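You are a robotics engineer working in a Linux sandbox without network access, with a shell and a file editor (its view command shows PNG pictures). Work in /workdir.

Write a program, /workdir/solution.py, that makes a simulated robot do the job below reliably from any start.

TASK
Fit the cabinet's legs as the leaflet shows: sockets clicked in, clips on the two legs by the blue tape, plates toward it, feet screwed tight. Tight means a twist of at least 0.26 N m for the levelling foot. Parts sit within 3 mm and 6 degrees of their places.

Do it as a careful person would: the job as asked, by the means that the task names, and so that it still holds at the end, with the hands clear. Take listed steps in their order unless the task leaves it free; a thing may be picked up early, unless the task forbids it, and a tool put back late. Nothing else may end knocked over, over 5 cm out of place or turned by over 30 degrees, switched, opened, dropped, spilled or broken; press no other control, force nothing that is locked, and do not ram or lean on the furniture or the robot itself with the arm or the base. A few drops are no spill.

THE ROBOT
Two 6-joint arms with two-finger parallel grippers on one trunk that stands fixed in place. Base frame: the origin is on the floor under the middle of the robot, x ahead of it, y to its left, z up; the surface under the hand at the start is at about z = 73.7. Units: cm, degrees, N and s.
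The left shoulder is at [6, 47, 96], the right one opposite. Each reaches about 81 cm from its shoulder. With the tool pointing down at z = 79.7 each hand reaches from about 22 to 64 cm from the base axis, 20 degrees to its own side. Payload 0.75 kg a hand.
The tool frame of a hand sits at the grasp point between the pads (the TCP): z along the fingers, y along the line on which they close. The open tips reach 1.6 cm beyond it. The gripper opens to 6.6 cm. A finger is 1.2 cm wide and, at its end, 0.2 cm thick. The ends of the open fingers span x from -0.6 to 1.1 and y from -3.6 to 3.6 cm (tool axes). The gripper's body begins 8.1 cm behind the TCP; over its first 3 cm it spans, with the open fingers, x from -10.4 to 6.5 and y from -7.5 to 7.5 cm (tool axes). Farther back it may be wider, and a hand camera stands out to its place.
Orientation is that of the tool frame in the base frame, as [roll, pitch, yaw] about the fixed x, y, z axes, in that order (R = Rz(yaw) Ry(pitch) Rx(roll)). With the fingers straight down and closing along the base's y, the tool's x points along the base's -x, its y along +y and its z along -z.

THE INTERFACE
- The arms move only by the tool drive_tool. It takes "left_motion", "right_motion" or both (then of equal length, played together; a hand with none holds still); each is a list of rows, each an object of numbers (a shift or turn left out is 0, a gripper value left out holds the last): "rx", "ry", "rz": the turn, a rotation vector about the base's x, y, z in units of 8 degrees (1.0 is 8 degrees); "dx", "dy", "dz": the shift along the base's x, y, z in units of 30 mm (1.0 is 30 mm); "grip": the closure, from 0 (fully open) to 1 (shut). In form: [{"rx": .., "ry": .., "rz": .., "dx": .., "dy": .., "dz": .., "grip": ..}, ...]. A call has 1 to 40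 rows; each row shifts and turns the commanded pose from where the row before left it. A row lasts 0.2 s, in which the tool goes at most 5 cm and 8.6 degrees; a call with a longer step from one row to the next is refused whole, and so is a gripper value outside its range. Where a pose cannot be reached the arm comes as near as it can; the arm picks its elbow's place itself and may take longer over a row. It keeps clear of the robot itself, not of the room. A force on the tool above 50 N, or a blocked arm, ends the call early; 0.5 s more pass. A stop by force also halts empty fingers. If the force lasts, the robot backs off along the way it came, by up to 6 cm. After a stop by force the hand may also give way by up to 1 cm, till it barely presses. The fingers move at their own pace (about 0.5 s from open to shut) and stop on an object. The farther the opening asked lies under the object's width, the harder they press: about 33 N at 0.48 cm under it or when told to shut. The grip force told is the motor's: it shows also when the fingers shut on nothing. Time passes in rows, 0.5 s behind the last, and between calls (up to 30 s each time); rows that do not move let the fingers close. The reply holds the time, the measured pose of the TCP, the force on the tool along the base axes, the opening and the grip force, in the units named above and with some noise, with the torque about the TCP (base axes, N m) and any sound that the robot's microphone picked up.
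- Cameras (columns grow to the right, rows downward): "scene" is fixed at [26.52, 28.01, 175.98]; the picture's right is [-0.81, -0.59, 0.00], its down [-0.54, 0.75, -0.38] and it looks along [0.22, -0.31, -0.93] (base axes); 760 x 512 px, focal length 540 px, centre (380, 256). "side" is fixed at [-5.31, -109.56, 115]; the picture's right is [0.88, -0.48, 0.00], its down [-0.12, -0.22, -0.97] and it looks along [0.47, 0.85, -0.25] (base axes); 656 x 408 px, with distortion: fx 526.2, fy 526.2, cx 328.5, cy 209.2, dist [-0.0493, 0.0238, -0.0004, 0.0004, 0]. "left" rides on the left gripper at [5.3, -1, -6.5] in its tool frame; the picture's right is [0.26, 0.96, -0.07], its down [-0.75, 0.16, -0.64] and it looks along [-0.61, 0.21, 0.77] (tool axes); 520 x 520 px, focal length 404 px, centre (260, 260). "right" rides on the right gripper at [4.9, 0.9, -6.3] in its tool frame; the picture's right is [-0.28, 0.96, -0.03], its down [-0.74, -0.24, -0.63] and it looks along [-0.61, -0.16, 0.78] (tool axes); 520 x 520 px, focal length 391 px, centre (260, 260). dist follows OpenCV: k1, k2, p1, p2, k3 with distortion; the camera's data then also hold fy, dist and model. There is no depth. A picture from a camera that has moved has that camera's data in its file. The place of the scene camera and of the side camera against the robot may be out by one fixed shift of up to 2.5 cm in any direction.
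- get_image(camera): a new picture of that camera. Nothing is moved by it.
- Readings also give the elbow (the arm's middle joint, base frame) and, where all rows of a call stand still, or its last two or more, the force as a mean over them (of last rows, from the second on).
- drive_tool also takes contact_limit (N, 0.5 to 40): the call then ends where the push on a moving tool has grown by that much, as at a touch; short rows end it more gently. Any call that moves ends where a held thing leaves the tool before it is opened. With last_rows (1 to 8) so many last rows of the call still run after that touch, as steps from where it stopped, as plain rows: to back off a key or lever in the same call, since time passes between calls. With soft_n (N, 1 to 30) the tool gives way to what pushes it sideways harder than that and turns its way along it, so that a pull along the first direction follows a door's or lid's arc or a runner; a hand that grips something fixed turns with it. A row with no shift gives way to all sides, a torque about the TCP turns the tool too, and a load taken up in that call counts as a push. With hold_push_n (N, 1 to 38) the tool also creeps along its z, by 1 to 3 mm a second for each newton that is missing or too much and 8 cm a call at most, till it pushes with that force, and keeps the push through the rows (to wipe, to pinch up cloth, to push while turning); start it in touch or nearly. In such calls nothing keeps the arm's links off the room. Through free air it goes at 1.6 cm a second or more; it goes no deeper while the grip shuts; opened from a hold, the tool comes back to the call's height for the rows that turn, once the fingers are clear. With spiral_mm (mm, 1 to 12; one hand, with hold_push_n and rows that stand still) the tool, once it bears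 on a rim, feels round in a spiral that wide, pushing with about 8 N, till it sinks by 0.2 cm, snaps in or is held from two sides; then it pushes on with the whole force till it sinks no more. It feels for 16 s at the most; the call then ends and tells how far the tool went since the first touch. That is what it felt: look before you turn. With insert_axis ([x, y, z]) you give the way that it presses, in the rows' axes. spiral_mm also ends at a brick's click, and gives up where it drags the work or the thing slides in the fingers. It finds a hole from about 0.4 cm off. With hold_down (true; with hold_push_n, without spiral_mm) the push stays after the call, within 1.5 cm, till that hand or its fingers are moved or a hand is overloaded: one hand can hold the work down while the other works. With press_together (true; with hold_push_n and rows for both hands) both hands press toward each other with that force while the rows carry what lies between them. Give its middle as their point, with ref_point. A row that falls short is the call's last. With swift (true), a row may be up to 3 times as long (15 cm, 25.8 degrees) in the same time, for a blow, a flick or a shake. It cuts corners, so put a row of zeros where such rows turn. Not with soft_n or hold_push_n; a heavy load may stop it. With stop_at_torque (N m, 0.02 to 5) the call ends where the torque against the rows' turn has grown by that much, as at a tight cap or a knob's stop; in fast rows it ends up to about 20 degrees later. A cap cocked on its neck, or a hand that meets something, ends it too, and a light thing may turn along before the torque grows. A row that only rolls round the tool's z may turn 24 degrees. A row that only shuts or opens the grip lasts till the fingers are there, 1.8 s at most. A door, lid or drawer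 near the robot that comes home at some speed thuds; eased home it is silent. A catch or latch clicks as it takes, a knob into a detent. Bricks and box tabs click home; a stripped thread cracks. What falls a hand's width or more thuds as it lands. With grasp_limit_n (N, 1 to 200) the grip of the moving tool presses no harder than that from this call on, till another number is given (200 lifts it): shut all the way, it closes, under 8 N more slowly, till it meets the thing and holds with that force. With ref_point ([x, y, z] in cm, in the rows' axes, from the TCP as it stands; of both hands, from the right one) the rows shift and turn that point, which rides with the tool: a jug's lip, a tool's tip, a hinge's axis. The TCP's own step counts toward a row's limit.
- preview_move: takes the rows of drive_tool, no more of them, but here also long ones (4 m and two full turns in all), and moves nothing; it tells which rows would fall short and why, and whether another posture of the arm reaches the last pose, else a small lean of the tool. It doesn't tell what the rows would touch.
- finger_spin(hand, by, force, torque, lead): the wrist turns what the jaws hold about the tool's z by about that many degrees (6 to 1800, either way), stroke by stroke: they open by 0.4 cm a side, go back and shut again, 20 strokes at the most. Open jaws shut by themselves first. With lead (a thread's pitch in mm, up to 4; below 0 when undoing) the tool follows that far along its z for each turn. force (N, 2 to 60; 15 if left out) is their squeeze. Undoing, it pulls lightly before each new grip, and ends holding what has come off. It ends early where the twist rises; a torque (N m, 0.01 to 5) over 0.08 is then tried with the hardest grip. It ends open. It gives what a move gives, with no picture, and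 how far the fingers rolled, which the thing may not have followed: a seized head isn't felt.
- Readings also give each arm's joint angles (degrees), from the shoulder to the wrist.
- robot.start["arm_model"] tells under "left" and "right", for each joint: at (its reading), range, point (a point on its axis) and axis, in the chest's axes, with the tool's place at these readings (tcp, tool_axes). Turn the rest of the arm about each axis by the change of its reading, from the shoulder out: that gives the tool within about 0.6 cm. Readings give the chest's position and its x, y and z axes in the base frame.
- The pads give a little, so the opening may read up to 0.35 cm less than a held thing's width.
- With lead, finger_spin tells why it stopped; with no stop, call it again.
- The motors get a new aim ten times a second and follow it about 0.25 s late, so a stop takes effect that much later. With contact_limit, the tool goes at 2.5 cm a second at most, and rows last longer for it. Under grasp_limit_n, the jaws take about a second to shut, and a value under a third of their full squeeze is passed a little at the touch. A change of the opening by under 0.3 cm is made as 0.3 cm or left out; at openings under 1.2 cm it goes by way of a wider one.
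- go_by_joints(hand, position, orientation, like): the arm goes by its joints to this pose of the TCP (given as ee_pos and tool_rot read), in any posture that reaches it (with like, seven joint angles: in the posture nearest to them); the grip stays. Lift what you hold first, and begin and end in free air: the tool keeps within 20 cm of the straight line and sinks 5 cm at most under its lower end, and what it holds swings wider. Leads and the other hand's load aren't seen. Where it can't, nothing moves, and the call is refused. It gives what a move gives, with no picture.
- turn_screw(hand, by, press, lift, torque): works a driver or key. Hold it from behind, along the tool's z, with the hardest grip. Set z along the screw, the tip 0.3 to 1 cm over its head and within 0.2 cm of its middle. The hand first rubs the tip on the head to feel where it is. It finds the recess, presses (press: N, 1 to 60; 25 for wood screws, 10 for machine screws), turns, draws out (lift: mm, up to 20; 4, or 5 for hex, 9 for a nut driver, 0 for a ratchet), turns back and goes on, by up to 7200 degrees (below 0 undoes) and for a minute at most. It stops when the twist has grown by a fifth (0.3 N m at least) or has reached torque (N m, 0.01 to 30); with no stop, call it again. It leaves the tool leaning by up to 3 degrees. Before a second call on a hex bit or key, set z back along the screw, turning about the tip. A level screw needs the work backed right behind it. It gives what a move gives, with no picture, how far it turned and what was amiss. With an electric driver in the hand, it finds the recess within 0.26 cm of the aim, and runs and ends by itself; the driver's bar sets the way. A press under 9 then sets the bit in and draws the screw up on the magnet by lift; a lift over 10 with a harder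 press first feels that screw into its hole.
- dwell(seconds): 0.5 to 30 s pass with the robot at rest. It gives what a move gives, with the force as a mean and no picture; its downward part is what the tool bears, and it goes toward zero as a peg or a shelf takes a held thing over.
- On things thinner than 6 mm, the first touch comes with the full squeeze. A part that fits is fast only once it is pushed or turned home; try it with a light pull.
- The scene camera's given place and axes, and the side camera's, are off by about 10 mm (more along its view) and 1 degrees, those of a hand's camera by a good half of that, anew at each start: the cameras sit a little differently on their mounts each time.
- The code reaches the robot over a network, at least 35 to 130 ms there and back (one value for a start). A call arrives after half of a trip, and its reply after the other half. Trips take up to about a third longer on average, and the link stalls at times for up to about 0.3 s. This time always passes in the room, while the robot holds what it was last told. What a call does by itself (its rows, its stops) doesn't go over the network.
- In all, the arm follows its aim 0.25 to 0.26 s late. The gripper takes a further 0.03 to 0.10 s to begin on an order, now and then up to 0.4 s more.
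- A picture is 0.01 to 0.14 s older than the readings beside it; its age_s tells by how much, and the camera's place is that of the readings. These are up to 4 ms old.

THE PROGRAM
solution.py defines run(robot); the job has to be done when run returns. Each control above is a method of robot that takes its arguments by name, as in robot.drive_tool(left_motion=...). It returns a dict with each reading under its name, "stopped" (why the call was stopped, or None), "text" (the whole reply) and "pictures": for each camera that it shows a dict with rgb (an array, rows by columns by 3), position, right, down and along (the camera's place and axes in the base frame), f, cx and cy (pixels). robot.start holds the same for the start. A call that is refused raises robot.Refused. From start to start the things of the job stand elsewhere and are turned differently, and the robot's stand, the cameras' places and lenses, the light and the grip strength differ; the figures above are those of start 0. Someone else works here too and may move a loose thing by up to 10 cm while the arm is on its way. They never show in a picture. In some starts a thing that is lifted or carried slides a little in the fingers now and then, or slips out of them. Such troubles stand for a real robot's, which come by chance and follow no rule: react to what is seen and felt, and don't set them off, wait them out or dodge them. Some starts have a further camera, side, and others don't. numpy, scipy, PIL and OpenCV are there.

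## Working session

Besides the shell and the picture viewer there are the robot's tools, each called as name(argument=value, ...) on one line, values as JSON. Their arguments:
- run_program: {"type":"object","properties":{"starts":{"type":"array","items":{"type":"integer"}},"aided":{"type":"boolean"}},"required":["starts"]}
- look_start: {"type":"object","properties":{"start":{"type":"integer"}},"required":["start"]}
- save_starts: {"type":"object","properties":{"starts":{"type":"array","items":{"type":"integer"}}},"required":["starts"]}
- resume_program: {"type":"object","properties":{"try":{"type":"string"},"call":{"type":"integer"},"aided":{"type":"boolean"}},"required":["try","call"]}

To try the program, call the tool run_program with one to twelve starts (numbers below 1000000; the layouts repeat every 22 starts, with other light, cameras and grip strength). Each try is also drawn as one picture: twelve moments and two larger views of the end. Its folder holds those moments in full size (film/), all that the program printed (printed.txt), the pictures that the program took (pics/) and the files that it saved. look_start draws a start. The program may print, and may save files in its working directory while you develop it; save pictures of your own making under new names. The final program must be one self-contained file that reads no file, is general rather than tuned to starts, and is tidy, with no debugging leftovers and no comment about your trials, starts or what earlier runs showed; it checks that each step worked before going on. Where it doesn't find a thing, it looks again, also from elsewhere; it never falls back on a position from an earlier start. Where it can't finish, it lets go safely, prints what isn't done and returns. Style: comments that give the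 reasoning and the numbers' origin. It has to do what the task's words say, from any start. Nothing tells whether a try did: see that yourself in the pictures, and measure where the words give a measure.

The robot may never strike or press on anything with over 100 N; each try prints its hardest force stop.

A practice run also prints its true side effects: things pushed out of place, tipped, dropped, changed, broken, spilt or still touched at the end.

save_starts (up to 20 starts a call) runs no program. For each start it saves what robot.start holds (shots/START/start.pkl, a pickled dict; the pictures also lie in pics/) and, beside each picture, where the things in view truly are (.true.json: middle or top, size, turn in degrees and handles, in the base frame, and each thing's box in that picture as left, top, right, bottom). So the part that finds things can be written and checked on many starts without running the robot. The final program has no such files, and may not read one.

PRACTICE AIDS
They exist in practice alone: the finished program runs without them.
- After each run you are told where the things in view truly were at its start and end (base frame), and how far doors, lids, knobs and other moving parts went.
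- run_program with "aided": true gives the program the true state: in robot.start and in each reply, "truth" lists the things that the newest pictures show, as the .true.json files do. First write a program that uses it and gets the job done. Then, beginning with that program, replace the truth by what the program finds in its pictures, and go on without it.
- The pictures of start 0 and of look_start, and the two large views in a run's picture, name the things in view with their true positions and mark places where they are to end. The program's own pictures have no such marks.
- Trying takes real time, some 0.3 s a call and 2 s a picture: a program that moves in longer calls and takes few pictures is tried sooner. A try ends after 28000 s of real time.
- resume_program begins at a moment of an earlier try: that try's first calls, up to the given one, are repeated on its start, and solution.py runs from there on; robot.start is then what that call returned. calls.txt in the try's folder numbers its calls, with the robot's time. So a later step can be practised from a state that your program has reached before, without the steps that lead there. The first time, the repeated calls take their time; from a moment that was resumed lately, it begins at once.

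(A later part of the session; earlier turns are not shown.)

```bash
cd /workdir && cat src/30_shapes.py && cat exp/hooks.py && cat build.sh lg.sh && ls runs | tail -20
```

```text
# ---------------------------------------------------------------------------
# The things. Sizes were measured in pictures, for a panel 38 cm long; the whole kit is
# larger or smaller by one common scale, which calibration finds.
# ---------------------------------------------------------------------------

# How a face differs from what lies round it, as weights of red, green and blue.
DARK, PALE, WOOD, BLUE = range(4)
TINTS = np.array([[-0.33, -0.34, -0.33], [-0.6, 0.0, 1.6], [1.5, 0.0, -0.5], [-1.0, 0.0, 1.0]], np.float32)


def disc(radius, z, x=0.0, y=0.0, count=48):
    angles = np.arange(count) * 2 * np.pi / count
    return np.c_[x + radius * np.cos(angles), y + radius * np.sin(angles), np.full(count, z)]


def oblong(x0, x1, y0, y1, z):
    return np.array([[x0, y0, z], [x1, y0, z], [x1, y1, z], [x0, y1, z]], float)


def prism(face, height):
    return np.vstack([face, face + UP * height])


def drum(radius, z0, z1, bevel):
    return np.vstack([prism(disc(radius - bevel, z0), z1 - z0), prism(disc(radius, z0 + bevel), z1 - z0 - 2 * bevel)])


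def fluted(points):
    """Points of the foot's head, moved in or out to lie on its 16 flutes."""
    wave = 0.024 * np.cos(16 * np.arctan2(points[:, 1], points[:, 0])) * (points[:, 2] > -0.01)
    return points * (1 + wave[:, None] * [1, 1, 0])


def along(corners, step, lengths=None, closed=True):
    """Evenly spread points on a polygon, and its direction at each."""
    ends = np.roll(corners, -1, axis=0)
    lengths = norm(ends - corners, axis=1) if lengths is None else lengths
    marks = np.r_[0, np.cumsum(lengths if closed else lengths[:-1])]
    count = max(int(marks[-1] / step), 1)
    places = np.interp((np.arange(count) + 0.5) / count * marks[-1], marks, np.arange(len(marks)))
    i = np.minimum(places.astype(int), len(corners) - 1)
    return corners[i] + (ends - corners)[i] * (places - i)[:, None], unit((ends - corners)[i])


class Shape:
    """A kind of thing. Its origin is the middle of the face that it rests on when fitted, z is up.

    solids and stems are convex; stems (pegs, tenon, stud) are hidden while the thing sits in a hole.
    marks are edges on upward faces: (points, directions, tint), with the tinted side on their left."""

    def __init__(self, name, scale, tint, solids=(), stems=(), marks=(), waist=0.0, period=None):
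        self.name, self.scale, self.tint = name, scale, tint
        self.solids, self.stems = [s * scale for s in solids], [s * scale for s in stems]
        self.marks = [(points * scale, ways, shade) for points, ways, shade in marks]
        self.waist = waist * scale  # its width where the fingers take it
        self.period = period  # the turn after which it looks the same; None if it is round
        corners = np.vstack(self.solids + self.stems + [np.zeros(3)])
        self.height, self.stem = corners[:, 2].max(), -corners[:, 2].min()
        self.radius = norm(corners[:, :2], axis=1).max()


PANEL = np.array([19.0, 14.5, 1.8])  # half length, half depth, thickness; the tape is at -y
CORNERS = {"front left": (-13.5, -9.0, 0), "front right": (13.5, -9.0, 0),
           "back left": (-13.5, 9.0, 0), "back right": (13.5, 9.0, 0)}
PEG_OFFSET = 1.6
FLUTE_TURNS = (-7.5, 0.0, 7.5)  # from one of these a fit finds the turn of a foot's flutes
TAPE_EDGE = -12.9
BOARDS = {"panel": PANEL, "socket block": np.array([8.5, 8.0, 1.8]), "leg block": np.array([8.0, 15.5, 2.2])}
HOMES = {"socket": "socket block", "leg": "leg block", "foot": "leg block"}  # the pegs lie along their block's x


def make_shapes(scale):
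    x, y, _ = PANEL
    rim = np.array([[x, TAPE_EDGE, 0], [x, y, 0], [-x, y, 0], [-x, TAPE_EDGE, 0]])
    tape = np.array([[x, TAPE_EDGE, 0.04], [-x, TAPE_EDGE, 0.04]])
    holes = [(*along(disc(0.5, 0, cx + side * PEG_OFFSET, cy), 0.2), DARK)
             for cx, cy, _ in CORNERS.values() for side in (-1, 1)]
    plate = np.array([[-0.9, -2.53, 1.72], [-2.19, -2.53, 1.72], [-2.19, -2.92, 1.72]])
    plate = np.vstack([plate, plate[::-1] * [-1, 1, 1]])
    shapes = [
        Shape("panel", scale, WOOD, period=360,
              marks=[(*along(rim, 0.5, closed=False), WOOD), (*along(tape, 0.5, closed=False), BLUE)] + holes),
        Shape("print", scale, DARK, solids=[oblong(-5.8, 5.8, -9.6, -7.0, 0), oblong(-1.2, 1.2, -12.3, -9.6, 0)]),
        Shape("socket", scale, DARK, waist=4.2, period=180,
              solids=[drum(2.7, 0, 0.38, 0.04), drum(2.09, 0.3, 2.7, 0.08)],
              stems=[prism(disc(0.43, -1.2, side * PEG_OFFSET, count=16), 1.2) for side in (-1, 1)],
              marks=[(*along(oblong(-1.025, 1.025, -1.025, 1.025, 2.7), 0.2), DARK)]),
        Shape("leg", scale, DARK, waist=3.2, period=90,
              solids=[drum(1.6, 0, 7.5, 0.09)],
              stems=[prism(oblong(-0.935, 0.935, -0.935, 0.935, -1.8), 1.8)],
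              marks=[(*along(disc(1.105, 7.39), 0.25), DARK)]),
        Shape("clip", scale, PALE, waist=4.15, period=360,  # ring, plate (at -y, as the panel's tape), neck
              solids=[drum(2.1, 0, 1.85, 0.1), prism(oblong(-2.19, 2.19, -2.9, -2.53, 0.02), 1.7),
                      prism(oblong(-0.81, 0.81, -2.6, -1.9, 0.07), 1.71)],
              marks=[(*along(disc(1.81, 1.81)[::-1], 0.25), PALE),
                     (*along(np.roll(disc(2.075, 1.79), 8, axis=0)[:41], 0.3, closed=False), PALE),
                     (*along(plate, 0.45, closed=False), PALE)]),
        Shape("foot", scale, PALE, waist=4.75,
              solids=[drum(2.33, 0, 1.6, 0.07)],
              stems=[drum(1.0, -1.8, 0, 0.1)],
              marks=[(*along(disc(2.33, 1.55), 0.17), PALE)])]
    shapes += [Shape(name, scale, WOOD, period=180, marks=[(*along(slab(np.eye(4), *BOARDS[name][:2]), 0.5), WOOD)])
               for name in set(HOMES.values())]
    return {shape.name: shape for shape in shapes}


def slab(pose, half_length, half_depth):
    """The corners of a board's top."""
    return carry(pose, oblong(-half_length, half_length, -half_depth, half_depth, 0))


class Thing:
    """A shape at a pose. It is sunk while its stem is in a hole."""

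    def __init__(self, shape, pose, sunk=True):
        self.shape, self.pose, self.sunk = shape, pose, sunk

    def at(self, pose):
        return Thing(self.shape, pose, self.sunk)

    @property
    def kind(self):
        return self.shape.name

    @property
    def place(self):
        return self.pose[:3, 3]

    @property
    def solids(self):
        return self.shape.solids + ([] if self.sunk else self.shape.stems)

    @property
    def bodies(self):
        return [carry(self.pose, solid) for solid in self.solids]

    @property
    def top(self):
        return carry(self.pose, UP * self.shape.height)

    def outside(self, points):
        """How far points lie outside this board, seen from above; below 0 over it."""
        return (np.abs(carry(inv(self.pose), points)[..., :2]) - BOARDS[self.kind][:2] * self.shape.scale).max(axis=-1)


def bodies_of(things):
    return [body for thing in things for body in thing.bodies]




import pickle, time
np.set_printoptions(precision=2, suppress=True, linewidth=400)
DEV = dict(n=0, truth=None, link=None, view=None, t0=time.time())
KIND={'leg socket':'socket','cabinet leg':'leg','kick board clip':'clip','levelling foot':'foot','cabinet floor panel':'panel','leg block':'leg block','socket block':'socket block'}
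def fmt(x):
    if isinstance(x, Fit):
        if DEV['view'] is not None and hasattr(x,'debug'): DEV['fits'].append(x.debug)
        return 'sup %.2f/%d' % (x.support, x.count)
    if isinstance(x, Arm):
        T=x.tool; DEV['tool']=T
        return '%s%s az %.0f ln %.0f sl %.1f Fz %.0f Tz %.2f gap %.2f' % (x.side[0], fmt(T[:3,3]), wrap(heading(T[:3,1])-90), 180-tilt_of(T), x.slack(T), x.reading('force')[2], x.reading('torque')[2], x.gap)
    if isinstance(x, Thing):
        s='%s%s y%.0f t%.1f' % (x.kind, fmt(x.place), yaw_of(x.pose), tilt_of(x.pose))
        c=[t for t in DEV['truth'] or [] if KIND.get(t['name'])==x.kind]
        if c:
            mid=carry(x.pose,[0,-.42*x.shape.scale*(x.kind=='clip'),(x.shape.height-x.shape.stem)/2-(BOARDS[x.kind][2]/2*x.shape.scale if x.kind in BOARDS else 0)])
            t=min(c,key=lambda t:norm(t['centre']-mid)); s+=' (err%s y%.0f T%d)'%(fmt(mid-t['centre']),wrap(yaw_of(x.pose)-t['yaw'],x.shape.period or 1),t['tilt'])
        return s
    if isinstance(x, np.ndarray):
        if x.shape==(4,4): return 'off'+fmt(DEV['tool'][:3,3]-x[:3,3])+' goal az %.0f ln %.0f'%(wrap(heading(x[:3,1])-90),180-tilt_of(x))
        return '['+' '.join('%.2f'%v for v in x.ravel())+']'
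    if isinstance(x, float): return '%.2f'%x
    return str(x)
LOG=open('log.txt','w')
def log(*a):
    LOG.write('%4.0f #%d c%d %s\n'%(DEV['link'].last['t'] if DEV['link'] else 0, DEV['n'], DEV.get('calls',0), ' '.join(fmt(x) for x in a))); LOG.flush()
def _flush():
    v=DEV['view']
    if v is not None: pickle.dump(dict(v,fits=DEV['fits']),open('p_%03d.pkl'%DEV['n'],'wb'))
def _picture(self, camera):
    _flush()
    r=self.robot.get_image(camera=camera); DEV['n']+=1; DEV['calls']=DEV.get('calls',0)+1; DEV['truth']=r.get('truth'); p=r['pictures'][camera]; job=DEV['job']
    d=dict(p); d['rgb']=cv2.imencode('.png',p['rgb'])[1]; a={a.side:a for a in job.arms}.get(camera)
    d.update(cam=camera,truth=DEV['truth'],pose=a.tool@a.mount if a else job.scene_pose,tool=a and a.tool,gap=a and a.gap,load=a and a.load and (a.load.kind,a.load.pose),scale=job.panel and job.scale,
             things=job.panel and [(t.kind,t.pose,t.sunk) for t in job.boards+job.parts()])
    DEV['view']=d; DEV['fits']=[]
    return p
Link.picture=_picture
_call=Link.call
def _call2(self,control,**k):
    DEV['calls']=DEV.get('calls',0)+1; r=_call(self,control,**k)
    ex=[x for x in r['text'].split('\n') if not x.startswith(('left','right','chest','t:')) and 'snap' not in x and 'torque grew' not in x]
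    if ex: log('  !!',ex)
    return r
Link.call=_call2
_init=Job.__init__
STATE=None
class _Proxy:
    def __init__(s,robot):
        s._r=robot; first=dict(STATE['start']); first['pictures']={k:dict(p,rgb=np.zeros(p['rgb'],np.uint8)) for k,p in first['pictures'].items()}; s.start=first
    def __getattr__(s,k): return getattr(s._r,k)
def _init2(self,robot):
    _init(self,_Proxy(robot) if STATE else robot); DEV['job']=self; DEV['link']=self.link
    if not STATE: return
    self.link.call('dwell',seconds=.5); self.shapes=make_shapes(STATE['scale']); self.scene_pose=STATE['scene_pose']
    if 'values' in STATE:
        v=STATE['values']; Calibration(self.arms,np.eye(4),1).misses(v); self.home=upright(v[36:39],v[39]); x,y=STATE['edge']; self.edge=upright(toward(y)*x/toward(y)[0]+UP*(v[38]-1.8*v[40]),y)
    else:
        self.home,self.edge=STATE['home'],STATE['edge']
        for a,s in zip(self.arms,STATE['arms']): a.zero,a.base,a.mount,a.trim=s
    for kind,pose,sunk in STATE['things']:
        t=Thing(self.shapes[kind],pose,sunk)
        if kind=='panel': self.panel=t
        elif kind in BOARDS: self.blocks[kind]=t
        else:
            local=inv(self.panel.pose)@pose; c=[c for c in CORNERS if norm((local-self.seat(kind,c))[:2,3])<1.5]
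            if c: self.fitted[c[0]][kind]=t.at(local)
            else: self.loose.append(t)
    self.done=STATE.get('done') or {(k,c) for c in CORNERS for k in self.fitted[c]}
    for a in self.arms: a.jump(a.tool)
    if Job.work is _work0: self.work=self.assemble
_work0=Job.work
_attempt=Job.attempt
def _attempt2(self,*a,**k):
    if self.edge is not None:
        s=dict(self.link.robot.start); s.pop('truth',0); s['pictures']={k:dict(p,rgb=np.shape(p['rgb'])) for k,p in s['pictures'].items()}
        pickle.dump(dict(start=s,scale=self.scale,scene_pose=self.scene_pose,done=self.done,home=getattr(self,'home',None),edge=self.edge,arms=[(a.zero,a.base,a.mount,a.trim) for a in self.arms],
          things=[(t.kind,t.pose,t.sunk) for t in self.boards+self.parts()]),open('s_%d.pkl'%DEV.get('calls',0),'wb'))
    return _attempt(self,*a,**k)
Job.attempt=_attempt2
Job.__init__=_init2
_print=print
def print(*a): _print(*a); log('PRINT',*a); DEV['troubles']=DEV.get('troubles',0)+1; assert DEV['troubles']<=MAX_TROUBLES
MAX_TROUBLES=5
_run=run
def run(robot):
    try: _run(robot)
    except AssertionError: pass
    except Exception:
        import traceback; log(traceback.format_exc()); _print('CRASH')
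    finally: _flush(); log('real',time.time()-DEV['t0'],'cpu',time.process_time())
#!/bin/bash
# build.sh dev|final
cd /workdir
if [ "$1" = final ]; then cat src/*.py | grep -v '#DEV' > solution.py; else cat src/*.py exp/hooks.py $2 > solution.py; fi
python3 -m py_compile solution.py
#!/bin/bash
# lg.sh run from_pattern count
f=$(ls -d runs/$1* | head -1)/log.txt
grep -A${3:-30} -m1 -- "$2" $f | grep -v '  block \|survey' | sed 's/ goal az.*ln [0-9]*//; s/ sl [0-9.-]*//' | cut -c1-${4:-150}
016_start15
016_start20
016_start8
017_start15
018_start15
018_start20
018_start8
019_start22
019_start23
019_start25
019_start27
019_start36
019_start42
020_start23
021_start25
021_start30
021_start33
021_start36
021_start42
021_start49
```

```bash
cd /workdir && grep -n -B22 -A6 -m1 "PRINT" runs/021_start49/log.txt | cut -c1-220
```

```text
36- 118 #24 c70   press 28 l[49.54 26.22 77.52] az -22 ln 1 sl 10.7 Fz 27 Tz 0.04 gap 3.95 off[-0.00 0.07 0.04] goal az -22 ln 1 heard: snap
37- 124 #25 c75   panel sup 1.00/126 [0.01 -0.01 0.01 0.01 -0.11 -0.09] panel[53.37 10.88 75.03] y-110 t0.1 (err[0.37 -0.32 0.16] y0 T0)
38- 124 #25 c75   seat sup 0.98/165 [-0.01 -0.00 0.07 -0.41 0.69 -179.99] socket[49.58 26.23 75.08] y70 t0.5 (err[0.37 -0.37 0.21] y0 T0)
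39- 124 #25 c75 == front right socket 0
40- 126 #26 c77   look 12.50 [-0.09 0.13 0.09] socket[51.95 48.41 75.10] y83 t0.4 (err[0.44 -0.39 0.23] y-0 T0)
41- 129 #26 c79   round l[51.96 48.39 77.48] az -0 ln 0 sl 13.3 Fz 2 Tz 0.03 gap 6.09 off[0.02 -0.02 -0.11] goal az 0 ln 0
42- 138 #27 c84   load sup 0.98/128 [-0.03 0.02 -0.01 0.01 -0.06 -2.87] socket[38.01 0.12 82.19] y52 t0.1 (err[0.31 -0.38 0.12] y0 T1)
43- 138 #27 c84   panel sup 1.00/122 [0.07 0.06 -0.01 -0.02 0.05 -0.06] panel[53.40 10.79 75.02] y-110 t0.0 (err[0.40 -0.41 0.14] y0 T0)
44- 144 #27 c88   down l[41.73 7.21 78.58] az -28 ln 0 sl 5.6 Fz 5 Tz 0.05 gap 3.91 off[-0.04 -0.06 0.02] goal az -27 ln 1
45- 156 #28 c94   look 12.50 [-0.04 -0.08 -0.17] socket[41.65 7.17 76.02] y52 t0.3 (err[0.35 -0.42 -0.05] y-0 T0)
46- 162 #28 c101   round r[41.41 7.00 78.65] az 50 ln 24 sl 2.7 Fz -2 Tz -0.04 gap 6.09 off[0.00 0.11 0.06] goal az 50 ln 24
47- 169 #29 c106   load sup 0.94/142 [0.15 -0.02 0.11 -0.03 -0.21 0.33] socket[43.85 0.40 79.33] y70 t0.4 (err[0.35 -0.31 0.06] y-1 T1)
48- 169 #29 c106   panel sup 1.00/108 [-0.03 -0.03 -0.07 0.10 -0.07 0.06] panel[53.37 10.83 74.95] y-110 t0.1 (err[0.38 -0.37 0.07] y0 T0)
49- 173 #29 c109   touch r[40.57 1.03 78.58] az 68 ln 24 sl 7.9 Fz 2 Tz 0.06 gap 3.95 off[0.04 -0.08 -0.11] goal az 68 ln 24
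50- 174 #29 c110   circle 0.00 r[40.53 1.10 78.51] az 68 ln 24 sl 7.9 Fz 18 Tz 0.06 gap 3.95 off[-0.00 -0.02 -0.18] goal az 68 ln 24
51- 179 #29 c112   circle 0.08 r[40.50 0.95 78.02] az 68 ln 24 sl 7.9 Fz 18 Tz 0.00 gap 3.95 off[-0.03 -0.16 -0.67] goal az 68 ln 24
52- 180 #29 c113   press 18 r[40.50 0.94 77.95] az 68 ln 24 sl 8.0 Fz 19 Tz -0.10 gap 3.95 off[-0.03 -0.17 0.43] goal az 68 ln 24 
53- 181 #29 c114   press 23 r[40.49 0.96 77.91] az 68 ln 24 sl 8.0 Fz 24 Tz 0.05 gap 3.95 off[-0.04 -0.16 0.39] goal az 68 ln 24 
54- 182 #29 c115   press 28 r[40.48 0.95 77.88] az 68 ln 24 sl 8.0 Fz 24 Tz 0.10 gap 3.95 off[-0.05 -0.17 0.36] goal az 68 ln 24 
55- 183 #29 c116   press 33 r[40.48 0.94 77.82] az 68 ln 24 sl 8.0 Fz 29 Tz 0.10 gap 3.95 off[-0.05 -0.17 0.29] goal az 68 ln 24 
56- 184 #29 c117   press 38 r[40.46 0.90 77.61] az 68 ln 24 sl 8.1 Fz 33 Tz 0.13 gap 3.95 off[-0.08 -0.21 0.09] goal az 68 ln 24 
57- 185 #29 c118   press 43 r[40.45 0.91 77.61] az 68 ln 24 sl 8.1 Fz 37 Tz -0.01 gap 3.95 off[-0.09 -0.21 0.09] goal az 68 ln 24 
58: 186 #29 c119 PRINT front right socket: the right arm didn't follow
59- 186 #29 c119 == front right socket 1
60- 198 #29 c126   !! ['stopped in row 19 (right hand): the held thing left the tool; the commanded pose is now the measured one']
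61- 198 #29 c126 PRINT front right socket: the right arm was stopped (stopped in row 19 (right hand): the held thing left the tool; the commanded pose is now the measured one)
62- 198 #29 c126 == front right socket 2
63- 209 #30 c136 PRINT front right socket: the panel isn't to be seen
64- 209 #30 c136 == front right socket 3
```

```bash
cd /workdir && for s in 25 33 42 36 30; do echo "--- $s"; grep -A40 "== putting" runs/021_start$s/log.txt | grep -v "  panel\|survey" | cut -c1-200 | head -22; done; cat /tmp/m.py
```

```text
--- 25
1508 #84 c949 == putting the panel back 0
1512 #85 c951   block leg block 0.95 0.00
1512 #85 c951   block socket block 0.93 0.00
1512 #85 c951 slide [43.25 10.23 76.54 -0.00 -0.00 -105.73] [43.25 10.23 76.54 -0.00 -0.00 -105.73] 59.98
1512 #85 c951 slide [43.25 10.23 76.54 -0.00 -0.00 -105.73] [45.96 19.85 76.54 -0.00 -0.00 -105.73] 68.93
1512 #85 c951   shove 180 10.00 right (10, 10)
1546 #86 c960   shoved r[41.14 2.05 77.51] az 74 ln 10 sl 2.0 Fz 2 Tz -0.06 gap 6.59 off[0.21 -0.03 0.05] goal az 74 ln 10
1554 #87 c964   block leg block 0.95 0.00
1554 #87 c964   block socket block 0.93 0.00
1554 #87 c964 slide [46.29 19.47 76.54 -0.00 -0.00 -105.81] [55.91 16.74 76.54 -0.00 -0.00 -105.81] 73.60
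1554 #87 c964   shove 90 10.00 left (0, 0)
1586 #88 c972   shoved l[42.41 20.31 77.73] az -16 ln 0 sl 14.1 Fz 9 Tz 0.17 gap 6.59 off[-0.02 -0.26 0.26] goal az -16 ln 0
1592 #89 c976   block leg block 0.95 0.00
1592 #89 c976   block socket block 0.93 0.00
1592 #89 c976 slide [55.57 16.51 76.54 -0.00 -0.00 -105.96] [54.06 11.22 76.54 -0.00 -0.00 -105.96] 68.55
1592 #89 c976 slide [55.57 16.51 76.54 -0.00 -0.00 -105.96] [55.57 16.51 76.54 -0.00 -0.00 -105.96] 73.16
1592 #89 c976 slide [55.57 16.51 76.54 -0.00 -0.00 -105.96] [55.57 16.51 76.54 -0.00 -0.00 -105.96] 73.16
1592 #89 c976 PRINT putting the panel back: the panel doesn't go all the way back
1592 #89 c976 == putting the panel back 1
1603 #90 c985   block leg block 0.95 0.00
1603 #90 c985   block socket block 0.93 0.00
1603 #91 c986   block leg block 0.95 0.00
--- 33
1390 #81 c819 == putting the panel back 0
1393 #82 c821   block leg block 0.96 0.00
1393 #82 c821   block socket block 0.95 0.00
1393 #82 c821 slide [38.22 -0.40 75.47 0.00 0.00 -83.00] [38.22 -0.40 75.47 0.00 0.00 -83.00] 54.89
1393 #82 c821 slide [38.22 -0.40 75.47 0.00 0.00 -83.00] [37.55 5.06 75.47 0.00 0.00 -83.00] 57.89
1393 #82 c821 slide [38.22 -0.40 75.47 0.00 0.00 -83.00] [50.63 1.13 75.47 0.00 0.00 -83.00] 65.96
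1393 #82 c821   shove 90 12.50 right (-15, -10)
1435 #83 c831   shoved r[35.29 -0.72 76.68] az 7 ln 10 sl 2.2 Fz 2 Tz 0.08 gap 6.60 off[0.28 0.07 0.45] goal az 7 ln 10
1442 #84 c835   block leg block 0.96 0.00
1442 #84 c835   block socket block 0.95 0.00
1442 #84 c835 slide [50.68 1.59 75.47 0.00 0.00 -83.25] [50.68 1.59 75.47 0.00 0.00 -83.25] 66.18
1442 #84 c835 slide [50.68 1.59 75.47 0.00 0.00 -83.25] [49.98 7.54 75.47 0.00 0.00 -83.25] 68.98
1442 #84 c835 slide [50.68 1.59 75.47 0.00 0.00 -83.25] [50.68 1.59 75.47 0.00 0.00 -83.25] 66.18
1442 #84 c835 PRINT putting the panel back: the panel doesn't go all the way back
1442 #84 c835 == putting the panel back 1
1455 #85 c845   block leg block 0.96 0.00
1455 #85 c845   block socket block 0.96 0.00
1455 #86 c846   block leg block 0.96 0.00
1455 #86 c846   block socket block 0.96 0.00
1455 #86 c846 slide [50.68 1.59 75.47 0.00 0.00 -83.25] [50.68 1.59 75.47 0.00 0.00 -83.25] 66.18
1455 #86 c846 slide [50.68 1.59 75.47 0.00 0.00 -83.25] [49.98 7.54 75.47 0.00 0.00 -83.25] 68.98
1455 #86 c846 slide [50.68 1.59 75.47 0.00 0.00 -83.25] [50.68 1.59 75.47 0.00 0.00 -83.25] 66.18
--- 42
1490 #81 c931 == putting the panel back 0
1493 #82 c933   block leg block 0.97 0.00
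1493 #82 c933   block socket block 0.96 0.00
1493 #82 c933 slide [39.99 -2.73 75.26 -0.00 -0.00 -101.08] [39.99 -2.73 75.26 -0.00 -0.00 -101.08] 59.29
1493 #82 c933 slide [39.99 -2.73 75.26 -0.00 -0.00 -101.08] [43.06 12.97 75.26 -0.00 -0.00 -101.08] 62.76
1493 #82 c933   shove 180 16.00 right (10, 10)
1540 #83 c943   shoved r[39.06 -5.65 76.22] az 79 ln 10 sl 9.4 Fz 2 Tz 0.03 gap 6.58 off[-0.35 -0.00 0.08] goal az 79 ln 10
1546 #84 c947   block leg block 0.96 0.00
1546 #84 c947   block socket block 0.96 0.00
1546 #84 c947 slide [43.23 12.49 75.26 -0.00 -0.00 -100.81] [45.69 12.02 75.26 -0.00 -0.00 -100.81] 63.98
1546 #84 c947   shove 90 2.50 left (0, 0)
1563 #85 c953   shoved l[31.44 14.54 76.45] az -10 ln 0 sl 18.1 Fz 8 Tz 0.15 gap 6.59 off[-0.09 -0.23 0.29] goal az -11 ln 0
1570 #86 c957   block leg block 0.96 0.00
1570 #86 c957   block socket block 0.97 0.00
1570 #86 c957 slide [45.25 11.85 75.26 -0.00 -0.00 -100.17] [45.08 10.86 75.26 -0.00 -0.00 -100.17] 62.90
1570 #86 c957 slide [45.25 11.85 75.26 -0.00 -0.00 -100.17] [45.25 11.85 75.26 -0.00 -0.00 -100.17] 63.71
1570 #86 c957 slide [45.25 11.85 75.26 -0.00 -0.00 -100.17] [46.24 11.67 75.26 -0.00 -0.00 -100.17] 64.29
1570 #86 c957 PRINT putting the panel back: the panel doesn't go all the way back
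1570 #86 c957 == putting the panel back 1
1580 #87 c966   block leg block 0.96 0.00
1580 #87 c966   block socket block 0.97 0.00
1580 #88 c967   block leg block 0.96 0.00
--- 36
1452 #81 c883 == putting the panel back 0
1456 #82 c885   block leg block 0.97 0.00
1456 #82 c885   block socket block 0.96 0.00
1456 #82 c885 slide [43.72 8.76 75.58 -0.00 -0.00 -107.32] [43.72 8.76 75.58 -0.00 -0.00 -107.32] 58.58
1456 #82 c885 slide [43.72 8.76 75.58 -0.00 -0.00 -107.32] [46.84 18.79 75.58 -0.00 -0.00 -107.32] 67.98
1456 #82 c885   shove 180 10.50 right (10, 10)
1490 #83 c892   shoved r[41.08 1.01 77.08] az 73 ln 10 sl 3.1 Fz 3 Tz 0.00 gap 6.59 off[-0.03 0.65 0.65] goal az 73 ln 10
1497 #84 c896   block leg block 0.97 0.00
1497 #84 c896   block socket block 0.96 0.00
1497 #84 c896 slide [46.77 19.11 75.58 -0.00 -0.00 -106.24] [51.57 17.71 75.58 -0.00 -0.00 -106.24] 70.71
1497 #84 c896   shove 90 5.00 left (0, 0)
1518 #85 c901   shoved l[37.92 21.82 76.80] az -16 ln 1 sl 18.9 Fz 4 Tz 0.00 gap 6.59 off[0.43 -0.07 0.30] goal az -16 ln 0
1524 #86 c905   block leg block 0.97 0.00
1524 #86 c905   block socket block 0.96 0.00
1524 #86 c905 slide [51.63 17.44 75.58 -0.00 -0.00 -106.70] [49.76 11.22 75.58 -0.00 -0.00 -106.70] 64.83
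1524 #86 c905   shove 0 6.50 left (5, 10)
1551 #87 c913   shoved l[54.95 28.80 76.58] az -108 ln 10 sl 7.0 Fz -1 Tz 0.01 gap 6.59 off[-0.40 -0.88 0.07] goal az -107 ln 10
1558 #88 c917   block leg block 0.97 0.00
1558 #88 c917   block socket block 0.96 0.00
1558 #88 c917 slide [49.20 10.75 75.58 -0.00 -0.00 -108.25] [49.36 11.22 75.58 -0.00 -0.00 -108.25] 64.15
1558 #88 c917 slide [49.20 10.75 75.58 -0.00 -0.00 -108.25] [51.58 9.97 75.58 -0.00 -0.00 -108.25] 65.00
1558 #88 c917   shove 90 2.50 left (0, 0)
--- 30
1511 #85 c934 == putting the panel back 0
1515 #86 c936   block leg block 0.97 0.00
1515 #86 c936   block socket block 0.96 0.00
1515 #86 c936 slide [46.23 1.69 76.23 -0.00 -0.00 -97.80] [46.23 1.69 76.23 -0.00 -0.00 -97.80] 60.77
1515 #86 c936 slide [46.23 1.69 76.23 -0.00 -0.00 -97.80] [47.52 11.10 76.23 -0.00 -0.00 -97.80] 65.33
1515 #86 c936   shove 180 9.50 right (10, 10)
1549 #87 c945   shoved r[44.77 -8.03 77.26] az 83 ln 10 sl 6.9 Fz 2 Tz -0.03 gap 6.59 off[-0.16 0.13 0.22] goal az 82 ln 10
1556 #88 c949   block leg block 0.97 0.00
1556 #88 c949   block socket block 0.96 0.00
1556 #88 c949 slide [47.51 10.92 76.23 -0.00 -0.00 -97.34] [60.90 9.20 76.23 -0.00 -0.00 -97.34] 74.83
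1556 #88 c949   shove 90 13.50 left (0, 0)
1598 #89 c959   shoved l[46.19 10.97 77.46] az -7 ln 1 sl 5.3 Fz 5 Tz 0.11 gap 6.59 off[-0.02 -0.11 0.29] goal az -7 ln 0
1604 #90 c963   block leg block 0.97 0.00
1604 #90 c963   block socket block 0.96 0.00
1604 #90 c963 slide [60.47 8.62 76.23 -0.00 -0.00 -97.41] [60.02 5.15 76.23 -0.00 -0.00 -97.41] 71.86
1604 #90 c963 slide [60.47 8.62 76.23 -0.00 -0.00 -97.41] [60.47 8.62 76.23 -0.00 -0.00 -97.41] 74.13
1604 #90 c963 slide [60.47 8.62 76.23 -0.00 -0.00 -97.41] [60.97 8.56 76.23 -0.00 -0.00 -97.41] 74.50
1604 #90 c963 == front left clip 0
1610 #91 c965   seat sup 0.87/85 [0.13 -0.09 0.06 -0.40 -0.01 4.94] clip[53.37 22.76 78.89] y-92 t0.4 (err[0.37 -0.12 0.10] y-0 T0)
1618 #91 c971   round l[52.67 22.83 81.06] az -10 ln 32 sl 16.6 Fz -0 Tz 0.07 gap 6.08 off[-0.02 -0.04 -0.01] goal az -10 ln 32
1626 #91 c976   press 4 l[52.81 23.09 81.07] az -15 ln 32 sl 17.0 Fz 8 Tz 0.03 gap 3.89 off[0.01 0.05 0.04] goal az -15 ln 32 
1627 #91 c977   press 9 l[52.82 23.11 81.07] az -15 ln 33 sl 17.1 Fz 12 Tz 0.03 gap 3.89 off[0.01 0.07 0.04] goal az -15 ln 32 
import sys; sys.path.insert(0,'/workdir')
from t13 import *
for s in range(22):
    t0=time.time(); j=layout(s); H=j.home; g=j.near_pose(); j.loose=[]; j.note_panel(g)
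    for k,c in PLAN: j.fitted[c][k]=Thing(j.shapes[k],j.seat(k,c))
    j.survey=lambda:0; O=[]
    class Done(Exception): pass
    def lg(*a):
        if a[0]=='  shove': O.append('%d:%.0f%s%s'%(a[1],a[2],a[3][0],a[4])); raise Done
    dev.log=lg; sh=j.shove
    def shove(a,l):
        try: sh(a,l)
        except Done: j.note_panel(j.panel.pose@frame(toward(a)*l))
    j.shove=shove
    try: j.put_back()
    except Trouble as e: O.append(str(e))
    for c in FRONT:
        try: O.append('clip lean %.0f'%(180-tilt_of(j.second_grasp(j.arm_for(c),'clip',c))))
        except Trouble as e: O.append(str(e))
    print('%2d'%s,'%.1f'%j.stretch(g),to_six(inv(H)@j.panel.pose)[[0,1,5]].round(),*O,'%.0fs'%(time.time()-t0))
    if any('edge' in o for o in O):
        R=inv(j.panel.pose); print('     near',to_six(inv(g)@H)[[0,1]].round(1),'in',j.inside_edge(j.panel.pose[None],slab(np.eye(4),*PANEL[:2]*j.scale)),{n:round(j.panel.outside(along(slab(b.pose,*BOARDS[n][:2]*j.scale),.5)[0]).min(),1) for n,b in j.blocks.items()},j.panel.place)
```

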